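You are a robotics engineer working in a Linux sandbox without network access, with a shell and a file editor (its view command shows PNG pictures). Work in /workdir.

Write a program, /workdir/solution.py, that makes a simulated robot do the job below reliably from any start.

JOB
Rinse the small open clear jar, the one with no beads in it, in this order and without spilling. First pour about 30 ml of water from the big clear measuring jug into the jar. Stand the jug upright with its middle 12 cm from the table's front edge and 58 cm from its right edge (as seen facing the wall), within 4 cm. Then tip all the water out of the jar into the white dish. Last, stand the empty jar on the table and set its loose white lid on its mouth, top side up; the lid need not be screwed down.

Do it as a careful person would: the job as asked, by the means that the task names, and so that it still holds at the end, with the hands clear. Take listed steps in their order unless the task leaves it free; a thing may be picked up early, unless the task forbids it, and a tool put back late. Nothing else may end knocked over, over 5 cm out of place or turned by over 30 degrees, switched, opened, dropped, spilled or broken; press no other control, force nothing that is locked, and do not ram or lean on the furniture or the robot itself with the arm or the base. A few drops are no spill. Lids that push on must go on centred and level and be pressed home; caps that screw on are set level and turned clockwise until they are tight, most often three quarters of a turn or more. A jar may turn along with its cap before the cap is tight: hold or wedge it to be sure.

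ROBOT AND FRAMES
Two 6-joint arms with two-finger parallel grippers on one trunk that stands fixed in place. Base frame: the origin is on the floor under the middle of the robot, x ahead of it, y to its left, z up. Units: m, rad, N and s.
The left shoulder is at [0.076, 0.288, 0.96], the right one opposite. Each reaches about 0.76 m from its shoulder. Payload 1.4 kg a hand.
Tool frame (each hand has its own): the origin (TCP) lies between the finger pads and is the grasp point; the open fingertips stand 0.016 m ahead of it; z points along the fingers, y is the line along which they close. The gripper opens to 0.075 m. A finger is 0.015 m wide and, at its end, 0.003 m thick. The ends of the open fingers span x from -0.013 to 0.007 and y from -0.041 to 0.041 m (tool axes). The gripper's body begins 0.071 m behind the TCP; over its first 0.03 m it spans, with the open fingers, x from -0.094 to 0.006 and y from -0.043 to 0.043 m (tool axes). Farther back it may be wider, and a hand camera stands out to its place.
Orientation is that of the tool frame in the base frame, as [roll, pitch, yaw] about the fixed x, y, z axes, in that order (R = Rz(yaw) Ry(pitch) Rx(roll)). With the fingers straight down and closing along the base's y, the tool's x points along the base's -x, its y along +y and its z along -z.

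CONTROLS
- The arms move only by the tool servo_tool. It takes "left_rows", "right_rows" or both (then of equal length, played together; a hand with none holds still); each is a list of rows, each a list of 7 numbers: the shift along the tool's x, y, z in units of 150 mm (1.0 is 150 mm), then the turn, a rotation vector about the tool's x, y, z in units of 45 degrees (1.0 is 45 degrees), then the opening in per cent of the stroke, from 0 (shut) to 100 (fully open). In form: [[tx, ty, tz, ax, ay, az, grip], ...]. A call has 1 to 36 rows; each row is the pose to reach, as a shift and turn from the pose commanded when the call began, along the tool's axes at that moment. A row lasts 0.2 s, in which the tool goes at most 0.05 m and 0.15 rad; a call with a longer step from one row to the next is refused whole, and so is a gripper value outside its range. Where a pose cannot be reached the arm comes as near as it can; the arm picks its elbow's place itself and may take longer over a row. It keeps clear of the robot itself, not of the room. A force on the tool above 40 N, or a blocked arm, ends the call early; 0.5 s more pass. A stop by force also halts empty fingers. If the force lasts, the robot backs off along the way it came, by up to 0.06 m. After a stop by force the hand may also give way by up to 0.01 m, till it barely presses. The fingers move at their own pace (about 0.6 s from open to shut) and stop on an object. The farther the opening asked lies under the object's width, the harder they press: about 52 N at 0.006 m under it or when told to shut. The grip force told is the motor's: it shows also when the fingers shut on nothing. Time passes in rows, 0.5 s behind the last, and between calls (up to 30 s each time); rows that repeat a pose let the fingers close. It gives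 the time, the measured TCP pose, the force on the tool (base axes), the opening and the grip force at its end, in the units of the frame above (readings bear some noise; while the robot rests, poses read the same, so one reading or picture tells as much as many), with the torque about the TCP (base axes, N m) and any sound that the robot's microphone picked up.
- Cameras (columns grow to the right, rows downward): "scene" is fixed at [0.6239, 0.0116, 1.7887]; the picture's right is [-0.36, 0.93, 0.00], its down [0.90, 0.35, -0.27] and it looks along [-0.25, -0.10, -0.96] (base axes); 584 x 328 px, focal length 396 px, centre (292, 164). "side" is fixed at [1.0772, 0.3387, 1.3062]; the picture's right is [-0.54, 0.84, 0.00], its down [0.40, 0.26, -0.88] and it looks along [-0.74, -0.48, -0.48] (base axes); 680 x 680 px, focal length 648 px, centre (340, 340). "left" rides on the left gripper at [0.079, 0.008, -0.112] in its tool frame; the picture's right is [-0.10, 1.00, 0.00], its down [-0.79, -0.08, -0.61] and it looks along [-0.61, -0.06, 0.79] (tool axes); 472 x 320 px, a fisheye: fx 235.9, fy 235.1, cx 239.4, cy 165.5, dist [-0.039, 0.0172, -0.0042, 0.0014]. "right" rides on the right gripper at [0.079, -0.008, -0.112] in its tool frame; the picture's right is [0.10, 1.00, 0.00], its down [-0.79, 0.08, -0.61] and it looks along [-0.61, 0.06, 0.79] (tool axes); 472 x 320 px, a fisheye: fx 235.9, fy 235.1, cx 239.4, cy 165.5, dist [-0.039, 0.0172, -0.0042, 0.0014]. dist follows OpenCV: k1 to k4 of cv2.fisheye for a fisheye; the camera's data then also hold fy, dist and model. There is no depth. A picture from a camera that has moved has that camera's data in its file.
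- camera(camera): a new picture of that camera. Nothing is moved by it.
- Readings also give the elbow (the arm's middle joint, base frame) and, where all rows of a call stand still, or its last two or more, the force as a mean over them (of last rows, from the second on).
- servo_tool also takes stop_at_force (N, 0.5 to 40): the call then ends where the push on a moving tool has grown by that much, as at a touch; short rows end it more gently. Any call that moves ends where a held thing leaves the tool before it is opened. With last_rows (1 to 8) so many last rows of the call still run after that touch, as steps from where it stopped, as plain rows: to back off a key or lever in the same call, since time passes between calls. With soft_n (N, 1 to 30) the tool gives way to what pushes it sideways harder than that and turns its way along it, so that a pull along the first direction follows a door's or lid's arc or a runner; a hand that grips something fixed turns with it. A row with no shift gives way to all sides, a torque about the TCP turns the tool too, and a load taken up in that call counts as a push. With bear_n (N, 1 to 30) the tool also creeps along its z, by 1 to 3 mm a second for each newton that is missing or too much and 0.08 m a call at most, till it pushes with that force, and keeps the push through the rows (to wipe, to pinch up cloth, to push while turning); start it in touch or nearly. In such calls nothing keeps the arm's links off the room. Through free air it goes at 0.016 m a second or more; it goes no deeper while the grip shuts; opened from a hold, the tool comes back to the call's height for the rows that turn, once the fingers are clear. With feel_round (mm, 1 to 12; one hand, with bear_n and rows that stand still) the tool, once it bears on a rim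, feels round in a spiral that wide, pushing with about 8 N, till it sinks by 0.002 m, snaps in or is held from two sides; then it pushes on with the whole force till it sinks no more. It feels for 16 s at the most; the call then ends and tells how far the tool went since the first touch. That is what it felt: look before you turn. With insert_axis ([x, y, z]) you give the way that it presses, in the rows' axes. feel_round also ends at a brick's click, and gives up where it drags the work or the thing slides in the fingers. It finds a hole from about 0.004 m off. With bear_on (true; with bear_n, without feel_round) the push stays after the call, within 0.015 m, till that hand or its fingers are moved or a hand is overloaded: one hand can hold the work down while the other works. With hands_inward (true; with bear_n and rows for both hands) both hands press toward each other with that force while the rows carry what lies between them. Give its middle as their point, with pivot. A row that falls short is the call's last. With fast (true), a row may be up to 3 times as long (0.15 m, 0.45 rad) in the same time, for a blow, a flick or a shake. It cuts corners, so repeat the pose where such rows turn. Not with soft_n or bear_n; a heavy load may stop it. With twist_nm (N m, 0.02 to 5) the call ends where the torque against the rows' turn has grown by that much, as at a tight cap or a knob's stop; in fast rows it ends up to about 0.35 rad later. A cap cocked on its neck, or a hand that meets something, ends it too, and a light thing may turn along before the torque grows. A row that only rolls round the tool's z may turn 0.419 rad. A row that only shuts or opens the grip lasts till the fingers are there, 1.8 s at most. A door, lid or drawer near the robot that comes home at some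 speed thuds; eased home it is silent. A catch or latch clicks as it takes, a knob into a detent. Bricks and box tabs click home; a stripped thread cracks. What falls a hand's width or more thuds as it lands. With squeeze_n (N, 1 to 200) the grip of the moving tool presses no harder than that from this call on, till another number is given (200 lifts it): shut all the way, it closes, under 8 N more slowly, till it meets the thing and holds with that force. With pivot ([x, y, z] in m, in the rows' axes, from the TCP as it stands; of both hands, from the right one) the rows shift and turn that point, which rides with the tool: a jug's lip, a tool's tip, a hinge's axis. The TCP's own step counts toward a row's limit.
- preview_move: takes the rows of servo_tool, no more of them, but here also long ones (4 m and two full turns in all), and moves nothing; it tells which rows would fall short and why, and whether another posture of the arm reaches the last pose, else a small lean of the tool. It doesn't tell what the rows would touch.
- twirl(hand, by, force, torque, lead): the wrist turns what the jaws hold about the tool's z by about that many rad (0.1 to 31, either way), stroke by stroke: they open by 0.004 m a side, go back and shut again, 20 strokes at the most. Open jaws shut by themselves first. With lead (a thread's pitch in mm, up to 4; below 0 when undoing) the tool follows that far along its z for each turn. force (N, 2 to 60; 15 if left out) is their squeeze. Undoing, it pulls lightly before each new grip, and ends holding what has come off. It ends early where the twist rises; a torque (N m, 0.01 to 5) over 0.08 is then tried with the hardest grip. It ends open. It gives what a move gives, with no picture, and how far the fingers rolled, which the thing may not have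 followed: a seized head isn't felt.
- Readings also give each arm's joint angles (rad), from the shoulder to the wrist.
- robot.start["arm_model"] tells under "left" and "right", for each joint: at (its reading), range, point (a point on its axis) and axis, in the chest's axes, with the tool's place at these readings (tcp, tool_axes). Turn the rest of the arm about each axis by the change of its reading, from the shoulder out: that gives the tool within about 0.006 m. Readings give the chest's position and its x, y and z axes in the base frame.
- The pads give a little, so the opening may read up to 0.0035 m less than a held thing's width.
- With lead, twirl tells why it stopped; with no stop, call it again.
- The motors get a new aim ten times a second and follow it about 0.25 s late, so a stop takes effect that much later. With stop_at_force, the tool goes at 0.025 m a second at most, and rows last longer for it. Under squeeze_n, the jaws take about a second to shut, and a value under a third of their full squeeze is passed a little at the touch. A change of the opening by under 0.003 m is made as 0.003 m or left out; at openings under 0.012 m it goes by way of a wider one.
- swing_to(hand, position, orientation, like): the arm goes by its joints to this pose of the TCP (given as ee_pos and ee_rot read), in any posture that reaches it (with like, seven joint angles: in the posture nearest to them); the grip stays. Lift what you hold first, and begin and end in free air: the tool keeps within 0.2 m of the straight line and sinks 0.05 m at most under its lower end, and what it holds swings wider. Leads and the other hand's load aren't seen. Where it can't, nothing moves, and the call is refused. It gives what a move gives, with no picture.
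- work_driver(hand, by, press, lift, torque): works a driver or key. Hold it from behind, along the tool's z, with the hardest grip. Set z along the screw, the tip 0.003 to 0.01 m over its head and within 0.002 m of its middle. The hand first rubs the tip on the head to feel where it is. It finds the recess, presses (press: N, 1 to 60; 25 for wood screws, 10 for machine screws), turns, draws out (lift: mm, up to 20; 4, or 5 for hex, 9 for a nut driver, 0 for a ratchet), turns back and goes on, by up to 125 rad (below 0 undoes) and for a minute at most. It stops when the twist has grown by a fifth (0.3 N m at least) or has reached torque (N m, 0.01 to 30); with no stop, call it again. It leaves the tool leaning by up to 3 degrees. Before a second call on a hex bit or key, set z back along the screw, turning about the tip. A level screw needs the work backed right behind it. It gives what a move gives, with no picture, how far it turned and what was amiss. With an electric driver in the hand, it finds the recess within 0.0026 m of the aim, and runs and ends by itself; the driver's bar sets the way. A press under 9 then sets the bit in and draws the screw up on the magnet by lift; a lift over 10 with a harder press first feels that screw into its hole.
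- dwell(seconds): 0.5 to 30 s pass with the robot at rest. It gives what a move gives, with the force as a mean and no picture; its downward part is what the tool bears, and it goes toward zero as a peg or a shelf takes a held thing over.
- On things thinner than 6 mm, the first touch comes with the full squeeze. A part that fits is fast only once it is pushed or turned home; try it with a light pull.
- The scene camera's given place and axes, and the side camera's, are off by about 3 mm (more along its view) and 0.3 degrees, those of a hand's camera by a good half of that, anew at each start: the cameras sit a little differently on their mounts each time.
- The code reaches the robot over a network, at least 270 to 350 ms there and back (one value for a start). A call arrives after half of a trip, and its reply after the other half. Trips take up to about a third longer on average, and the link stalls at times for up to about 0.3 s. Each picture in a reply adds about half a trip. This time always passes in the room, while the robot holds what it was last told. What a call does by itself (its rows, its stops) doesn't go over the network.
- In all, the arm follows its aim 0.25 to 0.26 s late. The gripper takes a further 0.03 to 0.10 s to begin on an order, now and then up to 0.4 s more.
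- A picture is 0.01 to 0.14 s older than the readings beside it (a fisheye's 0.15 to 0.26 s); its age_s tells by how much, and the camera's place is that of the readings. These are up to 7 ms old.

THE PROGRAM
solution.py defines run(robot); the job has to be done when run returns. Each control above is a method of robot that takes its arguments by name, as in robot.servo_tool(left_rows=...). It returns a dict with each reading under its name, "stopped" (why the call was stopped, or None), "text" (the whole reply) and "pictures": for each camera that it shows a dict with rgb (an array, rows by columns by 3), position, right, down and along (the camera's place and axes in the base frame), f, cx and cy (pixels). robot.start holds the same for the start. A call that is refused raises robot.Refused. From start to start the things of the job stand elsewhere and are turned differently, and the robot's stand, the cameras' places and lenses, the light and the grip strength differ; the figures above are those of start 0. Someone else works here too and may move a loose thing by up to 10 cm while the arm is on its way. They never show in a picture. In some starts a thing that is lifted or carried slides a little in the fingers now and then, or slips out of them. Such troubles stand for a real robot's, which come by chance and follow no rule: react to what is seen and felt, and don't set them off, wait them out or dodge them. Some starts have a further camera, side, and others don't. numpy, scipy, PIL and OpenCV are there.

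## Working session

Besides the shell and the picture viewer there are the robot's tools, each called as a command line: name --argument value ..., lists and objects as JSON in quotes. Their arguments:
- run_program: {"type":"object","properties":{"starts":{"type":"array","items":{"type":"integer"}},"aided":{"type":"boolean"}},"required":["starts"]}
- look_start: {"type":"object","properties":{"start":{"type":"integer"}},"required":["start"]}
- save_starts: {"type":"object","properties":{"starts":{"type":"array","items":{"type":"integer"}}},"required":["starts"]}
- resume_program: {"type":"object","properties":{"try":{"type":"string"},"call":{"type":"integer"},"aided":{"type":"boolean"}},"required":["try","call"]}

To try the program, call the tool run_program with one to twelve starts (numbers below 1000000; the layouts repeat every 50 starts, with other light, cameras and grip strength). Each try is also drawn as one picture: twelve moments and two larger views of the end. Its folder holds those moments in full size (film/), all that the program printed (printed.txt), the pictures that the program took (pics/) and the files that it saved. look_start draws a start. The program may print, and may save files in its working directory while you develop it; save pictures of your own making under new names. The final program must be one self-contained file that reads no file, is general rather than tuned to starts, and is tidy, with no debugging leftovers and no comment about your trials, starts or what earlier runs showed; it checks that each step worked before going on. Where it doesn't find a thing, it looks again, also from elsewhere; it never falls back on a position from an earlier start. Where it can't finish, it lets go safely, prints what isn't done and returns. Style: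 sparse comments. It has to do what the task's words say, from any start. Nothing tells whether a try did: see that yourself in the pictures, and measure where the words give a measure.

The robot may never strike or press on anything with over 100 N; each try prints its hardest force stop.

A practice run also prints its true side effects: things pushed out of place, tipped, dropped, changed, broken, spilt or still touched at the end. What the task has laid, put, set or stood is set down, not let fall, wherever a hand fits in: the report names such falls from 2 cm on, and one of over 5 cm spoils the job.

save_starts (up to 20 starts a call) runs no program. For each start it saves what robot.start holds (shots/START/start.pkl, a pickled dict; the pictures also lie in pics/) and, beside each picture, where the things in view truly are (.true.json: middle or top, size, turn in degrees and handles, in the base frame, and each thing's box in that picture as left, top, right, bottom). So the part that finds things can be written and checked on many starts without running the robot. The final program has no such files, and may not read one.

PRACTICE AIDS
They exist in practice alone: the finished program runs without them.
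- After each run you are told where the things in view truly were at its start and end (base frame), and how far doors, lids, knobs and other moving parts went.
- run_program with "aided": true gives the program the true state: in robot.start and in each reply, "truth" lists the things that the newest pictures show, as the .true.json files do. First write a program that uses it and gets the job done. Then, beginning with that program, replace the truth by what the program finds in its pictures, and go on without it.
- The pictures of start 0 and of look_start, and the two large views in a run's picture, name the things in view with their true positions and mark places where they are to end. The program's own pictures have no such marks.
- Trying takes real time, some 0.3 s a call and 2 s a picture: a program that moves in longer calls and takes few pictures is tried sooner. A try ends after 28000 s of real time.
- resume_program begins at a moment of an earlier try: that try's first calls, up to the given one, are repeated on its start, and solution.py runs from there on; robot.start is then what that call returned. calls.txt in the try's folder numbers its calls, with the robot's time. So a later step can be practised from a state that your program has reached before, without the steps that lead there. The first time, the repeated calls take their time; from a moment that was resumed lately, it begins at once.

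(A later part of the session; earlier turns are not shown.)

View /workdir/dev/m.png

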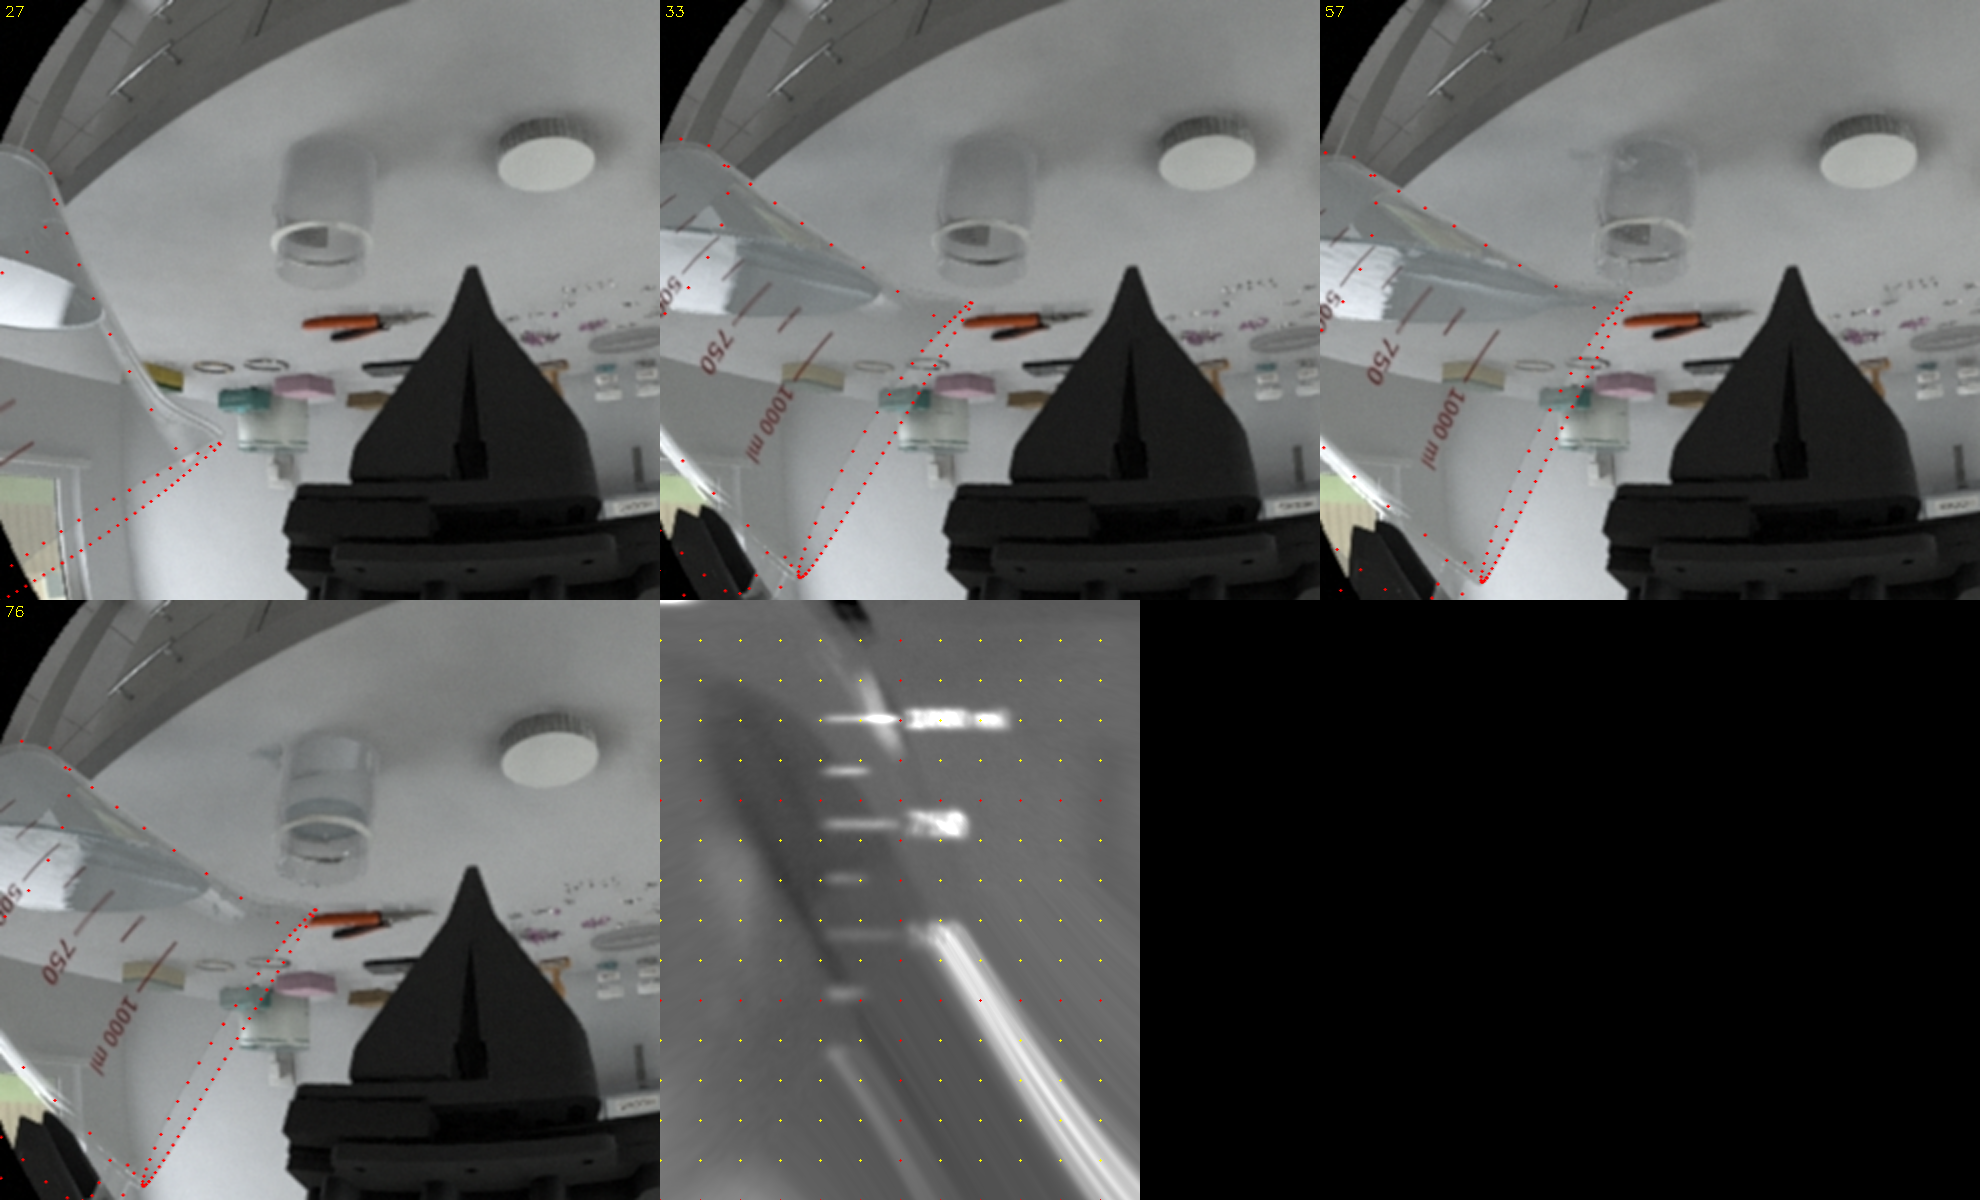

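```bash
cd /workdir; ls; ls parts dev runs; wc -l parts/*.py dev/*.py; cat parts/a_geom.py parts/b_kin.py
```

```text
dev
old
parts
pics
runs
shots
solution.py
start0
dev:
align.py
base0.py
cam.py
common.py
crop.py
data.py
dbg.py
dumpview.py
fake.py
kin.py
m.png
m1.png
manh.py
mont.py
mp.py
p1.py
p2.py
p3.py
p4.py
p5.py
p6.py
p7.py
p8.py
p9.py
summ.py
t.py

parts:
a_geom.py
b_kin.py
c_arm.py
d_cam.py
e_see.py
e_tjug.py
f_plan.py

runs:
004_start1
005_start1
006_start46
007_start23
008_start23
009_start44
010_start44
011_start21
011_start44
011_start7
012_start44
013_start44
014_start44
015_start0
015_start1
015_start10
015_start11
015_start12
015_start13
015_start2
015_start3
015_start4
015_start6
015_start8
015_start9
  108 parts/a_geom.py
   61 parts/b_kin.py
  125 parts/c_arm.py
  136 parts/d_cam.py
   57 parts/e_see.py
   44 parts/e_tjug.py
   91 parts/f_plan.py
   29 dev/align.py
   50 dev/base0.py
   27 dev/cam.py
   69 dev/common.py
   16 dev/crop.py
   28 dev/data.py
   44 dev/dbg.py
   10 dev/dumpview.py
   21 dev/fake.py
   52 dev/kin.py
   21 dev/manh.py
   10 dev/mont.py
   10 dev/mp.py
   18 dev/p1.py
   39 dev/p2.py
   42 dev/p3.py
   30 dev/p4.py
   16 dev/p5.py
   59 dev/p6.py
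   63 dev/p7.py
   29 dev/p8.py
   37 dev/p9.py
   22 dev/summ.py
   18 dev/t.py
 1382 total
"""Rinse the spare jar: pour 30 ml into it, stand the jug, empty it into the dish, set its lid on."""
import cv2
import numpy as np
from scipy.spatial.transform import Rotation

RAD = np.pi / 180
X, Y, UP = np.eye(3)
TABLE_Z = 0.76


class Trouble(Exception):
    pass


# ---------------------------------------------------------------- geometry
# Poses are 4 x 4 arrays; most functions also take whole stacks of them.

def about(axis, angle):
    k = np.cross(np.eye(3), axis)
    angle = np.asarray(angle)[..., None, None]
    return np.eye(3) + np.sin(angle) * k + (1 - np.cos(angle)) * (k @ k)


def turn(v):
    v = np.asarray(v, float)
    return Rotation.from_rotvec(v.reshape(-1, 3)).as_matrix().reshape(v.shape[:-1] + (3, 3))


def turn_of(rot):
    return Rotation.from_matrix(rot.reshape(-1, 3, 3)).as_rotvec().reshape(rot.shape[:-1])


def vec(*parts):
    return np.stack(np.broadcast_arrays(*parts), -1).astype(float)


def norm(v):
    return np.linalg.norm(v, axis=-1)


def unit(v):
    return v / (norm(v)[..., None] + 1e-12)


def pose(p=(0, 0, 0), rot=np.eye(3)):
    t = np.zeros(np.broadcast_shapes(np.shape(p)[:-1], rot.shape[:-2]) + (4, 4))
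    t[..., :3, :3], t[..., :3, 3], t[..., 3, 3] = rot, p, 1
    return t


def place(t):
    return t[..., :3, 3]


def axes(t):
    return t[..., :3, :3]


def inv(t):
    back = np.swapaxes(axes(t), -1, -2)
    return pose(-(back @ place(t)[..., None])[..., 0], back)


def apply(t, points):
    points = np.asarray(points, float)
    if points.ndim == 1:
        return axes(t) @ points + place(t)
    return points @ np.swapaxes(axes(t), -1, -2) + (place(t)[..., None, :] if t.ndim > 2 else place(t))


def shifted(t, by):
    return pose(place(t) + by, axes(t))


def heading(a):
    return vec(np.cos(a), np.sin(a), 0)


def bearing(v):
    return np.arctan2(v[..., 1], v[..., 0])


def yaw_of(t):
    return bearing(t[..., :3, 0])


def wrap(a):
    return (a + np.pi) % (2 * np.pi) - np.pi


def apart(a, b):
    return norm(place(a)[..., :2] - place(b)[..., :2])


def standing(x, y, yaw=0.0):
    return pose(vec(x, y, TABLE_Z), about(UP, yaw))


def between(a, b, t, pivot=(0, 0, 0)):
    t = np.asarray(t)[..., None]
    rot = axes(a) @ turn(t * turn_of(axes(a).T @ axes(b)))
    return pose((1 - t) * apply(a, pivot) + t * apply(b, pivot) - rot @ np.asarray(pivot, float), rot)


def combinations(*choices):
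    return [c.ravel() for c in np.meshgrid(*choices, indexing="ij")]


# -------------------------------------------------------------- kinematics

DOWN = np.diag([-1.0, 1.0, -1.0])
BASES = {"left": np.array([0.06, 0.3, 0.96]), "right": np.array([0.06, -0.3, 0.96])}
SHOULDER_OUT, UPPER_ARM, FOREARM, WRIST = 0.02, 0.264, np.array([0.245, 0.0, 0.06]), 0.074
WRIST_TO_TCP = np.array([0.044, 0.0, 0.1663])
CAMERA_AT = np.array([0.079, 0.0, -0.112])
LOW = np.array([-2.5, -1.536, 0.5, -1.536, -1.536, -2.059])
HIGH = np.array([2.5, 2.059, 3.054, 1.536, 1.536, 2.059])
STROKE = 0.075

# Balls (x, y, z, radius) that cover a finger and the rest of the hand.
FINGER_BALLS = np.array([[-0.003, 0.001, 0.009, 0.009], [-0.003, 0.004, -0.02, 0.01], [-0.033, 0.004, -0.02, 0.01],
                         [-0.005, 0.01, -0.055, 0.013], [-0.042, 0.01, -0.055, 0.013], [-0.075, 0.01, -0.06, 0.013]])
HAND_BALLS = np.array([[x, y, -0.09, 0.022] for x in (-0.074, -0.014) for y in (-0.03, 0.03)]
                      + [[-0.044, 0, -0.135, 0.033], [-0.044, 0, -0.175, 0.036], [0.04, 0, -0.125, 0.01], [0.086, 0, -0.12, 0.016]])


def aim(yaw, lean):
    """Fingers down, leaning by `lean` toward `yaw`, with the camera behind them."""
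    return about(UP, yaw) @ about(Y, -np.asarray(lean)) @ DOWN


def hand_axes(q):
    link = about(UP, q[..., 0]) @ about(Y, q[..., 1:4].sum(-1) - np.pi)
    return link @ about(X, q[..., 4]) @ about(UP, q[..., 5]) @ DOWN


def chain(side, q):
    """The tool's pose, and a point and the axis of each joint."""
    plane = about(UP, q[..., 0])
    shoulder = BASES[side] + plane @ X * SHOULDER_OUT
    elbow = shoulder + plane @ about(Y, q[..., 1]) @ UP * UPPER_ARM
    pitch = elbow + plane @ about(Y, q[..., 1] + q[..., 2] - np.pi / 2) @ FOREARM
    link = plane @ about(Y, q[..., 1:4].sum(-1) - np.pi)
    wrist, rot = pitch - link @ UP * WRIST, hand_axes(q)
    points = np.stack([0 * wrist + BASES[side], shoulder, elbow, pitch, wrist, wrist], -2)
    pins = np.stack([plane @ UP, plane @ Y, plane @ Y, plane @ Y, link @ X, -rot @ UP], -2)
    return pose(wrist + rot @ WRIST_TO_TCP, rot), points, pins


def joints(side, tool):
    """Joint angles for a tool pose; beyond reach the elbow's angle falls under its limit."""
    w = apply(tool, -WRIST_TO_TCP) - BASES[side]
    m = about(UP, -bearing(w)) @ axes(tool) @ DOWN
    pitch = np.arctan2(m[..., 0, 2], m[..., 2, 2])
    u = norm(w[..., :2]) + WRIST * np.sin(pitch) - SHOULDER_OUT
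    v = w[..., 2] + WRIST * np.cos(pitch)
    fore = norm(FOREARM)
    cos = (u * u + v * v - UPPER_ARM ** 2 - fore ** 2) / (2 * UPPER_ARM * fore)
    bend = np.where(cos < 1, np.arccos(np.clip(cos, -1, 1)), 1 - cos)
    lift = np.arctan2(u, v) - np.arctan2(fore * np.sin(bend), UPPER_ARM + fore * np.cos(bend))
    elbow = bend + np.arctan2(FOREARM[2], FOREARM[0])
    return vec(bearing(w), lift, elbow, pitch + np.pi - lift - elbow,
               -np.arcsin(np.clip(m[..., 1, 2], -1, 1)), np.arctan2(m[..., 1, 0], m[..., 1, 1]))


def margin(q):
    return np.minimum(q - LOW, HIGH - q).min(-1)
```

```bash
cd /workdir; cat parts/c_arm.py parts/d_cam.py
```

```text
# --------------------------------------------------------------------- arm

STIFFNESS = np.array([80.0, 80.0, 80.0, 16.0, 15.0, 15.0])
FRICTION = np.array([0.2, 0.5, 0.28, 0.26, 0.22, 0.25]) * RAD
PLAY = np.array([0.22, 0, 0, 0, 0, 0]) * RAD
NO_BALLS = np.zeros((0, 4))


def resampled(path, marks, at):
    return vec(*[np.interp(at, marks, angle) for angle in path.T])


class Arm:
    """Follows joint paths, leading the command by the joints' sag and friction."""

    def __init__(self, robot, side):
        self.robot, self.side = robot, side
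        self.calibrate(np.zeros(6))
        self.q = None
        self.take(robot.start)
        self.command, self.goal = self.q.copy(), self.q.copy()
        self.bias, self.drag = np.zeros(6), np.zeros(6)
        self.opening = self.width
        self.weight, self.weight_at, self.load = 0.0, np.zeros(3), NO_BALLS

    def take(self, reply):
        rot = Rotation.from_euler("xyz", reply[self.side + "_ee_rot"]).as_matrix()
        self.reading = pose(reply[self.side + "_ee_pos"], rot)
        q = joints(self.side, self.reading)
        self.q = q if self.q is None else np.clip(self.q, q - PLAY, q + PLAY)
        self.width = reply[self.side + "_gripper_width"]

    def calibrate(self, skew):
        """The wrist joints are skewed against their readings, which are right at the TCP for a hand that points down."""
        down = joints(self.side, pose(BASES[self.side] + 0.3 * X, DOWN))
        self.skew, self.offset = skew, place(chain(self.side, down)[0]) - place(chain(self.side, down + skew)[0])

    def pose_at(self, q):
        return shifted(chain(self.side, q + self.skew)[0], self.offset)

    def solve(self, tool):
        return joints(self.side, shifted(tool, -self.offset)) - self.skew

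    @property
    def tool(self):
        return self.pose_at(self.q)

    @property
    def target(self):
        return self.pose_at(self.goal)

    def balls(self, q, opening=None):
        half = (self.width if opening is None else opening) / 2
        finger = FINGER_BALLS + [0, half, 0, 0]
        own = np.concatenate([finger, finger * [1, -1, 1, 1], HAND_BALLS, self.load])
        _, points, pins = chain(self.side, q)
        elbow, pitch = points[..., 2, :], points[..., 3, :]
        links = np.stack([pitch + 0.06 * pins[..., 4, :], pitch, 0.7 * pitch + 0.3 * elbow, elbow], -2)
        centres = np.concatenate([apply(self.pose_at(q), own[:, :3]), links], -2)
        return centres, np.r_[own[:, 3], [0.04] * 4]

    def sag(self, q):
        tool, points, pins = chain(self.side, q)
        torque = np.cross(apply(tool, self.weight_at)[..., None, :] - points, UP)
        return (torque * pins).sum(-1) / STIFFNESS

    def send(self, commands, **options):
        steps = inv(chain(self.side, self.command)[0]) @ chain(self.side, np.array(commands))[0]
        grip = np.full((len(steps), 1), min(100.0, 100 * self.opening / STROKE))
        rows = np.hstack([place(steps) / 0.15, turn_of(axes(steps)) / (np.pi / 4), grip])
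        reply = self.robot.servo_tool(**{self.side + "_rows": rows.tolist()}, **options)
        self.take(reply)
        self.command = commands[-1]
        if reply["stopped"] or "out of reach" in reply["text"]:
            self.goal, self.command = self.q.copy(), self.q + self.weight * self.sag(self.q)
            raise Trouble("the %s arm was held up (%s)" % (self.side, reply["stopped"] or "out of reach"))

    def follow(self, path, weights=None, learn=0.3, **options):
        weights = np.full(len(path), self.weight) if weights is None else weights
        previous, commands = self.goal, []
        for q, weight in zip(path, weights):
            moving = np.abs(q - previous) > 0.04 * RAD
            self.drag = np.where(moving, np.sign(q - previous), self.drag)
            previous = np.where(moving, q, previous)
            lead = weight * self.sag(q) + self.bias + self.drag * (FRICTION + PLAY)
            commands.append(np.clip(q + lead, LOW + 0.004, HIGH - 0.004))
        self.goal, self.weight = path[-1], weights[-1]
        self.send(commands, **options)
        self.bias = self.bias + learn * np.clip(self.goal - self.q, -2 * RAD, 2 * RAD)

    def run(self, path, speed, **options):
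        """Goes along a joint path from the present goal, easing in and out."""
        path = resampled(np.concatenate([[self.goal], path]), np.arange(len(path) + 1), np.linspace(0, len(path), 300))
        tools = self.pose_at(path)
        turns = norm(turn_of(axes(inv(tools[:-1]) @ tools[1:])))
        way = np.r_[0, np.cumsum(np.maximum(norm(np.diff(place(tools), axis=0)), 0.36 * turns) + 1e-7)]
        rows = int(1.5 * way[-1] / (0.2 * speed)) + 2
        calls = -(-rows // 36)
        t = np.linspace(0, 1, -(-rows // calls) + 1)[1:]
        for call in range(calls):
            at = (call + t * t * (3 - 2 * t)) / calls * way[-1]
            self.follow(resampled(path, way, at), **options)

    def line(self, start, end, pivot=(0, 0, 0)):
        return self.solve(between(start, end, np.linspace(0, 1, 16), pivot))

    def move(self, tool, speed=0.08, pivot=(0, 0, 0), **options):
        self.run(self.line(self.target, tool, pivot), speed, **options)

    def rise(self, height, speed=0.08, **options):
        self.move(shifted(self.target, UP * height), speed, **options)

    def bear(self, weight):
        """Takes a weight over from the table, or hands it back."""
        self.follow([self.goal] * 8, np.linspace(self.weight, weight, 9)[1:], learn=0)

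    def weigh(self):
        sag = self.sag(self.q)
        self.weight += float(np.clip(sag @ (self.goal - self.q) / (sag @ sag), -2, 2))

    def grip(self, opening, **options):
        self.opening = opening
        self.send([self.command], **options)


# ----------------------------------------------------------------- cameras

FAINT, SHARP = 0.008, 0.7


def blur(image, sigma):
    return cv2.GaussianBlur(image, (0, 0), sigma)


def sample(image, pixels):
    flat = np.clip(pixels.reshape(-1, 2), -1e4, 1e4).astype(np.float32)
    rows = np.resize(flat, (-(-len(flat) // 512), 512, 2))
    values = cv2.remap(image, rows, None, cv2.INTER_LINEAR, borderMode=cv2.BORDER_REPLICATE)
    return values.reshape((-1,) + image.shape[2:])[:len(flat)].reshape(pixels.shape[:-1] + image.shape[2:])


class View:
    """One picture with its camera model; `at` is the camera's pose."""

    def __init__(self, picture, arm=None):
        self.rgb = picture["rgb"]
        rot = np.array([picture["right"], picture["down"], picture["along"]], float).T
        self.at = pose(picture["position"], Rotation.from_matrix(rot).as_matrix())
        self.focal = np.array([picture["f"], picture.get("fy", picture["f"])])
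        self.centre = np.array([picture["cx"], picture["cy"]])
        self.dist = picture.get("dist")
        red, green, blue = np.moveaxis(np.log(self.rgb.astype(np.float32) + 12), -1, 0)
        self.light, self.blue, self.red = (red + green + blue) / 3, blue - red, red - (green + blue) / 2
        self.clear = np.pad(np.ones(np.array(red.shape) - 6, np.float32), 3)
        self.blurred = {}
        if arm:
            self.q, self.mount = arm.q, inv(arm.reading) @ self.at
            self.mask_hand(arm.reading, arm.width)
            self.at = arm.tool @ self.mount

    def mask_hand(self, tool, width):
        finger = np.array([[x, width / 2 + y, z] for x, z, thick in
                           ((0.008, 0.018, 0.005), (-0.012, 0.018, 0.005), (0.008, -0.03, 0.014), (0.008, -0.072, 0.028), (-0.09, -0.072, 0.028))
                           for y in (-0.002, thick)])
        body = vec(*combinations((0.01, -0.094), (-0.055, 0.055), (-0.066, -0.15)))
        for part in (finger, finger * [1, -1, 1], body):
            hull = cv2.convexHull(np.round(self.project(apply(tool, part))).astype(np.int32))
            cv2.fillConvexPoly(self.clear, hull, 0)
        rows, columns = np.indices(self.clear.shape)
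        self.clear[norm(vec(columns, rows) - self.centre) > 1.06 * self.focal[0]] = 0

    def stretch(self, angle):
        a2, k = angle * angle, self.dist
        return 1 + a2 * (k[0] + a2 * (k[1] + a2 * (k[2] + a2 * k[3])))

    def project(self, points):
        p = (points - place(self.at)) @ axes(self.at)
        if self.dist is None:
            return p[..., :2] / np.maximum(p[..., 2:], 1e-6) * self.focal + self.centre
        r = np.hypot(p[..., 0], p[..., 1]) + 1e-12
        angle = np.arctan2(r, p[..., 2])
        return p[..., :2] * (angle * self.stretch(angle) / r)[..., None] * self.focal + self.centre

    def rays(self, pixels):
        """Directions in the camera's own axes."""
        m = (pixels - self.centre) / self.focal
        r = norm(m) + 1e-12
        angle = np.arctan(r) if self.dist is None else r
        for _ in range(0 if self.dist is None else 6):
            angle = r / self.stretch(angle)
        return np.concatenate([m * (np.sin(angle) / r)[..., None], np.cos(angle)[..., None]], -1)

    def across(self, curves, scale):
        """Light, blue, red and clearness just inside, on and just outside curves that run anticlockwise."""
        if scale not in self.blurred:
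            self.blurred[scale] = blur(np.dstack([self.light, self.blue, self.red, self.clear]), 0.65 * scale)
        pixels = self.project(curves).astype(np.float32)
        outward = unit(np.gradient(pixels, axis=-2))[..., ::-1] * np.float32([-1.6 * scale, 1.6 * scale])
        return np.moveaxis(sample(self.blurred[scale], np.stack([pixels - outward, pixels, pixels + outward])), -1, 1)

    def follows(self, curves, scale):
        """How well edges of either sign, however faint, run along the curves; clutter gives about 0."""
        if -scale not in self.blurred:
            smooth = blur(self.light, 0.9)
            slope = (cv2.Scharr(smooth, -1, 1, 0) + 1j * cv2.Scharr(smooth, -1, 0, 1)) / 32
            field = slope ** 2 / (np.abs(slope) ** 2 + FAINT ** 2) * cv2.erode(self.clear, np.ones((7, 7)))
            field = np.dstack([field.real, field.imag]).astype(np.float32)
            self.blurred[-scale] = blur(field, 0.7 * scale) - SHARP * blur(field, 2 + 2 * scale)
        pixels = self.project(curves)
        u, v = np.moveaxis(unit(np.gradient(pixels, axis=-2)), -1, 0)
        return (sample(self.blurred[-scale], pixels) * vec(v * v - u * u, -2 * u * v)).sum(-1)


def maximise(score, start, steps, rounds=12, tries=80):
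    """A shrinking random search; `score` rates a stack of parameter sets."""
    random = np.random.default_rng(0)
    middle, spread = np.array(start, float), np.diag(np.array(steps, float))
    best, best_score = middle, -np.inf
    for _ in range(rounds):
        trials = middle + random.normal(size=(tries, len(middle))) @ spread
        trials[0] = best
        scores = score(trials)
        order = np.argsort(-scores)[:tries // 6]
        best, best_score = trials[order[0]], scores[order[0]]
        away = trials[order] - middle
        spread = np.linalg.cholesky(0.75 * away.T @ away / len(order) + 0.2 * spread.T @ spread + 1e-16 * np.eye(len(middle))).T
        middle = trials[order].mean(0)
    return best, best_score


def straight_edges(view):
    """Rays to straight edges and the normals of their planes, in the tool's axes."""
    smooth = blur(view.light, 1.0)
    gx, gy = cv2.Scharr(smooth, -1, 1, 0) / 32, cv2.Scharr(smooth, -1, 0, 1) / 32
    a, b, power = (blur(m, 3.0) for m in (gx * gx - gy * gy, 2 * gx * gy, gx * gx + gy * gy))
    straight = np.hypot(a, b) / (power + 1e-9)
    found = (straight > 0.8) & (gx * gx + gy * gy > np.maximum(power, 0.007 ** 2))
    rows, columns = np.nonzero(found & (cv2.erode(view.clear, np.ones((11, 11))) > 0))
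    pixels, angle = vec(columns, rows), np.arctan2(b, a)[rows, columns] / 2
    rays = view.rays(pixels)
    normals = unit(np.cross(rays, view.rays(pixels + vec(-np.sin(angle), np.cos(angle)))))
    return rays @ axes(view.mount).T, normals @ axes(view.mount).T, (straight[rows, columns] - 0.78) / 0.2


def wrist_skew(views):
    """The wrist offsets under which the room's edges run along the base's axes."""
    edges = [(view.q, *straight_edges(view)) for view in views]

    def agreement(trials, width):
        total = 0
        for q, rays, normals, weights in edges:
            rot = np.swapaxes(hand_axes(q + np.pad(trials, ((0, 0), (3, 0)))), -1, -2)
            miss = ((normals @ rot) ** 2 / np.maximum(1 - (rays @ rot) ** 2, 0.05)).min(-1)
            total = total + np.exp(-miss / (2 * width ** 2)) @ weights
        return total

    rough, _ = maximise(lambda t: agreement(t, 3 * RAD), np.zeros(3), [3 * RAD] * 3, 4, 60)
    fine, _ = maximise(lambda t: agreement(t, 1.2 * RAD), rough, [0.8 * RAD] * 3, 7, 36)
    return np.r_[0, 0, 0, fine]
```

```bash
cd /workdir; cat parts/e_see.py parts/e_tjug.py parts/f_plan.py
```

```text
# ------------------------------------------------------------ round things
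# A rating tells, for each trial place of a thing's foot, how well the picture agrees: about 0 for bare table.

JAR_RING, JAR_RING_Z, JAR_HEIGHT = 0.0212, 0.046, 0.058
LID_RADIUS, LID_HEIGHT = 0.0222, 0.012
DISH_RADIUS, DISH_HEIGHT = 0.039, 0.023


def circle(radius, z, count=32):
    return np.asarray(radius)[..., None] * heading(np.arange(count) * 2 * np.pi / count) + np.asarray(z)[..., None] * UP


def soft(value, half):
    return value / (np.abs(value) + half)


def seen_mean(values, clear):
    seen = clear > 0.9
    return (values * seen).sum(-1) / np.maximum(seen.sum(-1), 0.5 * seen.shape[-1])


def rate_jar(view, feet, scale):
    """The white ring under the neck is bright, but for its far side when that is seen from low down."""
    toward = place(view.at) - feet.mean(0) - UP * JAR_RING_Z
    angles = np.linspace(-np.pi, np.pi, 48, endpoint=False)
    near = np.clip((120 * RAD - np.abs(angles)) / (15 * RAD), -1 if unit(toward)[2] < 0.8 else 1, 1)
    ring = JAR_RING * heading(bearing(toward) + angles) + UP * (JAR_RING_Z - 0.0005 * (1 - near[:, None]))
    inner, on, outer = view.across(feet[:, None] + ring, scale * max(1, round(0.27 / norm(toward), 1)))
    ridge = near * (on[0] - (inner[0] + outer[0]) / 2) - 0.35 * np.abs(near * (inner[0] - outer[0]))
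    return seen_mean(soft(ridge, 0.04).clip(-0.3), on[3])


def rate_lid(view, feet, scale):
    inner, on, outer = view.across(feet[..., None, :] + circle(LID_RADIUS, LID_HEIGHT), scale)
    return seen_mean(soft(inner[0] - outer[0], 0.15), on[3])


def rate_dish(view, feet, scale):
    inner, on, outer = view.across(feet[..., None, :] + circle(DISH_RADIUS, DISH_HEIGHT), scale)
    tint = np.hypot(seen_mean(inner[1] - outer[1], on[3]) + 0.05, seen_mean(inner[2] - outer[2], on[3]))
    return seen_mean(soft(on[0] - outer[0], 0.12), on[3]) - 4 * (tint - 0.05).clip(0)


def spots(middle, reach, step):
    span = np.arange(-reach, reach + step / 2, step)
    offsets = vec(*combinations(span, span), 0)
    return middle + offsets[norm(offsets) <= reach + 1e-6]


def locate(rate, view, feet, scale, loose):
    """The best of the trial places, refined; `loose` is how far the height may differ."""
    start = feet[np.argmax(rate(view, feet, scale))]
    best = start
    for scale in (scale, 1.0):
        best, score = maximise(lambda p: rate(view, p, scale) - 0.01 * ((p[:, 2] - start[2]) / loose) ** 2,
                               best, np.array([0.002, 0.002, min(0.002, loose)]) * scale, 10, 60)
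    return best, score
# --------------------------------------------------------------------- jug
# The jug's frame: origin under its middle, x toward the spout.

JUG_HEIGHT = 0.145
LIP = np.array([0.0715, 0.0, JUG_HEIGHT])
HANDLE_BEND = np.linspace(0, np.pi / 2, 7)
HANDLE = np.concatenate([vec(np.linspace(-0.06, -0.071, 3), 0, 0.1335),
                         vec(-0.075 - 0.0195 * np.sin(HANDLE_BEND), 0, 0.114 + 0.0195 * np.cos(HANDLE_BEND)),
                         np.linspace([-0.0945, 0, 0.107], [-0.09, 0, 0.035], 12)])


def jug_radius(z):
    return 0.051 + 0.0075 * np.asarray(z) / JUG_HEIGHT


def jug_rim():
    angles = np.linspace(-np.pi, np.pi, 60)
    return (jug_radius(JUG_HEIGHT) + 0.013 * np.exp(-(angles / SPOUT) ** 2))[:, None] * heading(angles) + UP * JUG_HEIGHT


def outline(line, eye, half_axes):
    """Both outlines of a tube round `line`, seen from the eyes; its section is an ellipse."""
    sideways = unit(np.cross(np.gradient(line, axis=0), line - eye[:, None]))
    reach = sideways * half_axes ** 2 / norm(sideways * half_axes)[..., None]
    return np.stack([line + reach, line - reach], 1)


def rate_jug_edges(view, poses, scale):
    eye = apply(inv(poses), place(view.at))
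    heights = np.linspace(0.005, 0.135, 20)
    parts = (jug_rim()[None, None], circle(0.0505, 0.002, 40)[None, None],
             outline(heights[:, None] * UP, eye, jug_radius(heights)[:, None]),
             outline(HANDLE, eye, np.array([0.005, 0.0105, 0.005])))
    return np.stack([view.follows(apply(poses[:, None], part), scale).mean((1, 2)) for part in parts], -1)


def rate_jug_water(view, poses, level, scale):
    rim = place(poses)[:, None] + circle(jug_radius(level)[..., None] - 0.002, np.asarray(level)[..., None])
    inner, on, outer = view.across(rim, scale)
    teal = inner - outer
    return seen_mean(soft(teal[1] - teal[2] - 0.3 * teal[0], 0.04), on[3])


SPOUT = 0.33
# ---------------------------------------------------------------- planning

# Upright cylinders (along the thing's x, radius, height) that stand for the things.
POSTS = {"jug": ("jug", 0.0, 0.059, 0.146), "spout": ("jug", 0.055, 0.018, 0.146), "handle": ("jug", -0.083, 0.019, 0.141),
         "jar": ("jar", 0.0, 0.024, 0.058), "lid": ("lid", 0.0, 0.023, 0.012), "dish": ("dish", 0.0, 0.041, 0.024)}
WHOLE_JUG = ("jug", "spout", "handle")
AROUND = np.arange(8) * np.pi / 4
LOADS = {"jug": np.concatenate([vec(0.04 * np.cos(AROUND), 0.04 * np.sin(AROUND), 0.011, 0.012),
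                                vec(0.049 * np.cos(AROUND), 0.049 * np.sin(AROUND), 0.136, 0.01),
                                [[0, 0, 0.06, 0.054], [0, 0, 0.095, 0.056], [0.064, 0, 0.139, 0.008]]]),
         "jar": np.concatenate([vec(0.015 * np.cos(AROUND), 0.015 * np.sin(AROUND), 0.007, 0.008), [[0, 0, 0.035, 0.024]]]),
         "lid": vec(0.016 * np.cos(AROUND), 0.016 * np.sin(AROUND), 0.006, 0.007)}
CLUTTER_HEIGHT = 0.025
MOUNT_FRONT, MOUNT_TOP = 0.18, 0.885


def eased(t):
    t = np.clip(t, 0, 1)
    return t * t * (3 - 2 * t)


def load_balls(name, held):
    return np.hstack([apply(held, LOADS[name][:, :3]), LOADS[name][:, 3:]])


class Planner:
    """Rates poses and paths: an ease of 1 is roomy, one under 0 hits something or is out of reach."""

    def __init__(self, arms, table):
        self.arms, self.table = arms, table

    def posts(self, skip):
        return np.array([[*apply(self.table.things[thing], X * along)[:2], radius, TABLE_Z + height]
                         for name, (thing, along, radius, height) in POSTS.items()
                         if name not in skip and thing in self.table.things] + [[9, 9, 0, 0]])

    def room(self, points, skip):
        """Free radius on the table round these points."""
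        posts = self.posts(skip)
        things = (norm(points[..., None, :2] - posts[:, :2]) - posts[:, 2]).min(-1)
        return np.minimum(np.minimum(things, self.table.bare(points)), points[..., 0] - self.table.front)

    def gap(self, arm, centres, radii, skip):
        posts = self.posts(skip)
        aside = norm(centres[..., None, :2] - posts[:, :2]) - posts[:, 2]
        above = centres[..., 2:] - posts[:, 3]
        things = (np.hypot(aside.clip(0), above.clip(0)) + np.maximum(aside, above).clip(None, 0)).min(-1)
        height = centres[..., 2] - TABLE_Z
        clutter = np.maximum(height - CLUTTER_HEIGHT, self.table.bare(centres)) + 0.022
        mount = np.maximum(centres[..., 0] - MOUNT_FRONT, centres[..., 2] - MOUNT_TOP)
        other = next(a for a in self.arms if a is not arm)
        others, sizes = other.balls(other.q)
        near = np.sqrt(((centres ** 2).sum(-1)[..., None] - 2 * centres @ others.T + (others ** 2).sum(-1)).clip(0))
        return (np.min([things, height + 0.014, clutter, mount, (near - sizes).min(-1) - 0.005], 0) - radii).min(-1)

    def ease(self, arm, tools, skip=(), opening=None):
        q = arm.solve(tools)
        return np.minimum(margin(q) / 0.25, self.gap(arm, *arm.balls(q, opening), skip) / 0.02).clip(None, 1)

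    def viewpoint(self, arm, target, distance, sight, azimuth, elevation):
        """A free pose from which the hand's camera sees the target along `sight`, looking about that way."""
        yaw, lean, farther = combinations(np.arange(-180, 180, 8) * RAD, np.arange(-16, 57, 8) * RAD, (0, 0.03, 0.07))
        rot = aim(yaw, lean)
        rays = rot @ unit(np.array(sight))
        tools = pose(target - (distance + farther[:, None]) * rays - rot @ CAMERA_AT, rot)
        wanted = heading(azimuth) * np.cos(elevation) - UP * np.sin(elevation)
        return tools[np.argmax(2 * self.ease(arm, tools).clip(None, 0.7) - norm(rays - wanted) - 4 * farther)]

    def route(self, arm, goal, skip=(), level=False):
        start, t = arm.target, np.linspace(0, 1, 32)
        share = eased((t - 0.12) / 0.76)
        straight = between(start, goal, share, arm.load[:, :3].mean(0) if len(arm.load) else (0, 0, 0))
        outward = heading(bearing(place(straight) - BASES[arm.side])) * np.sin(np.pi * share)[:, None]
        ways = [shifted(straight, outward * bulge) for bulge in (0, 0.06, -0.06)]
        if not level:
            ways.insert(0, arm.pose_at(arm.goal + share[:, None] * (arm.solve(goal) - arm.goal)))
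        first, last = (h[:, None] for h in combinations(*[(0, 0.03, 0.07, 0.13)] * 2))
        lift = first * eased(t / 0.25) * (1 - share) + last * eased((1 - t) / 0.25) * share
        paths = np.concatenate([shifted(way, lift[..., None] * UP) for way in ways])
        ease = self.ease(arm, paths, skip)
        length = norm(np.diff(place(paths), axis=1)).sum(1)
        best = np.argmin(((1 - ease) ** 2).mean(1) + 0.5 * (1 - ease.min(1)) + 0.4 * length)
        return arm.solve(paths[best]), ease[best].min() - min(0, ease[best, 0])

    def go(self, arm, goal, speed=0.18, skip=(), level=False):
        path, ease = self.route(arm, goal, skip, level)
        if ease < -1e-6:
            raise Trouble("no free way for the %s arm" % arm.side)
        arm.run(path, speed)
```

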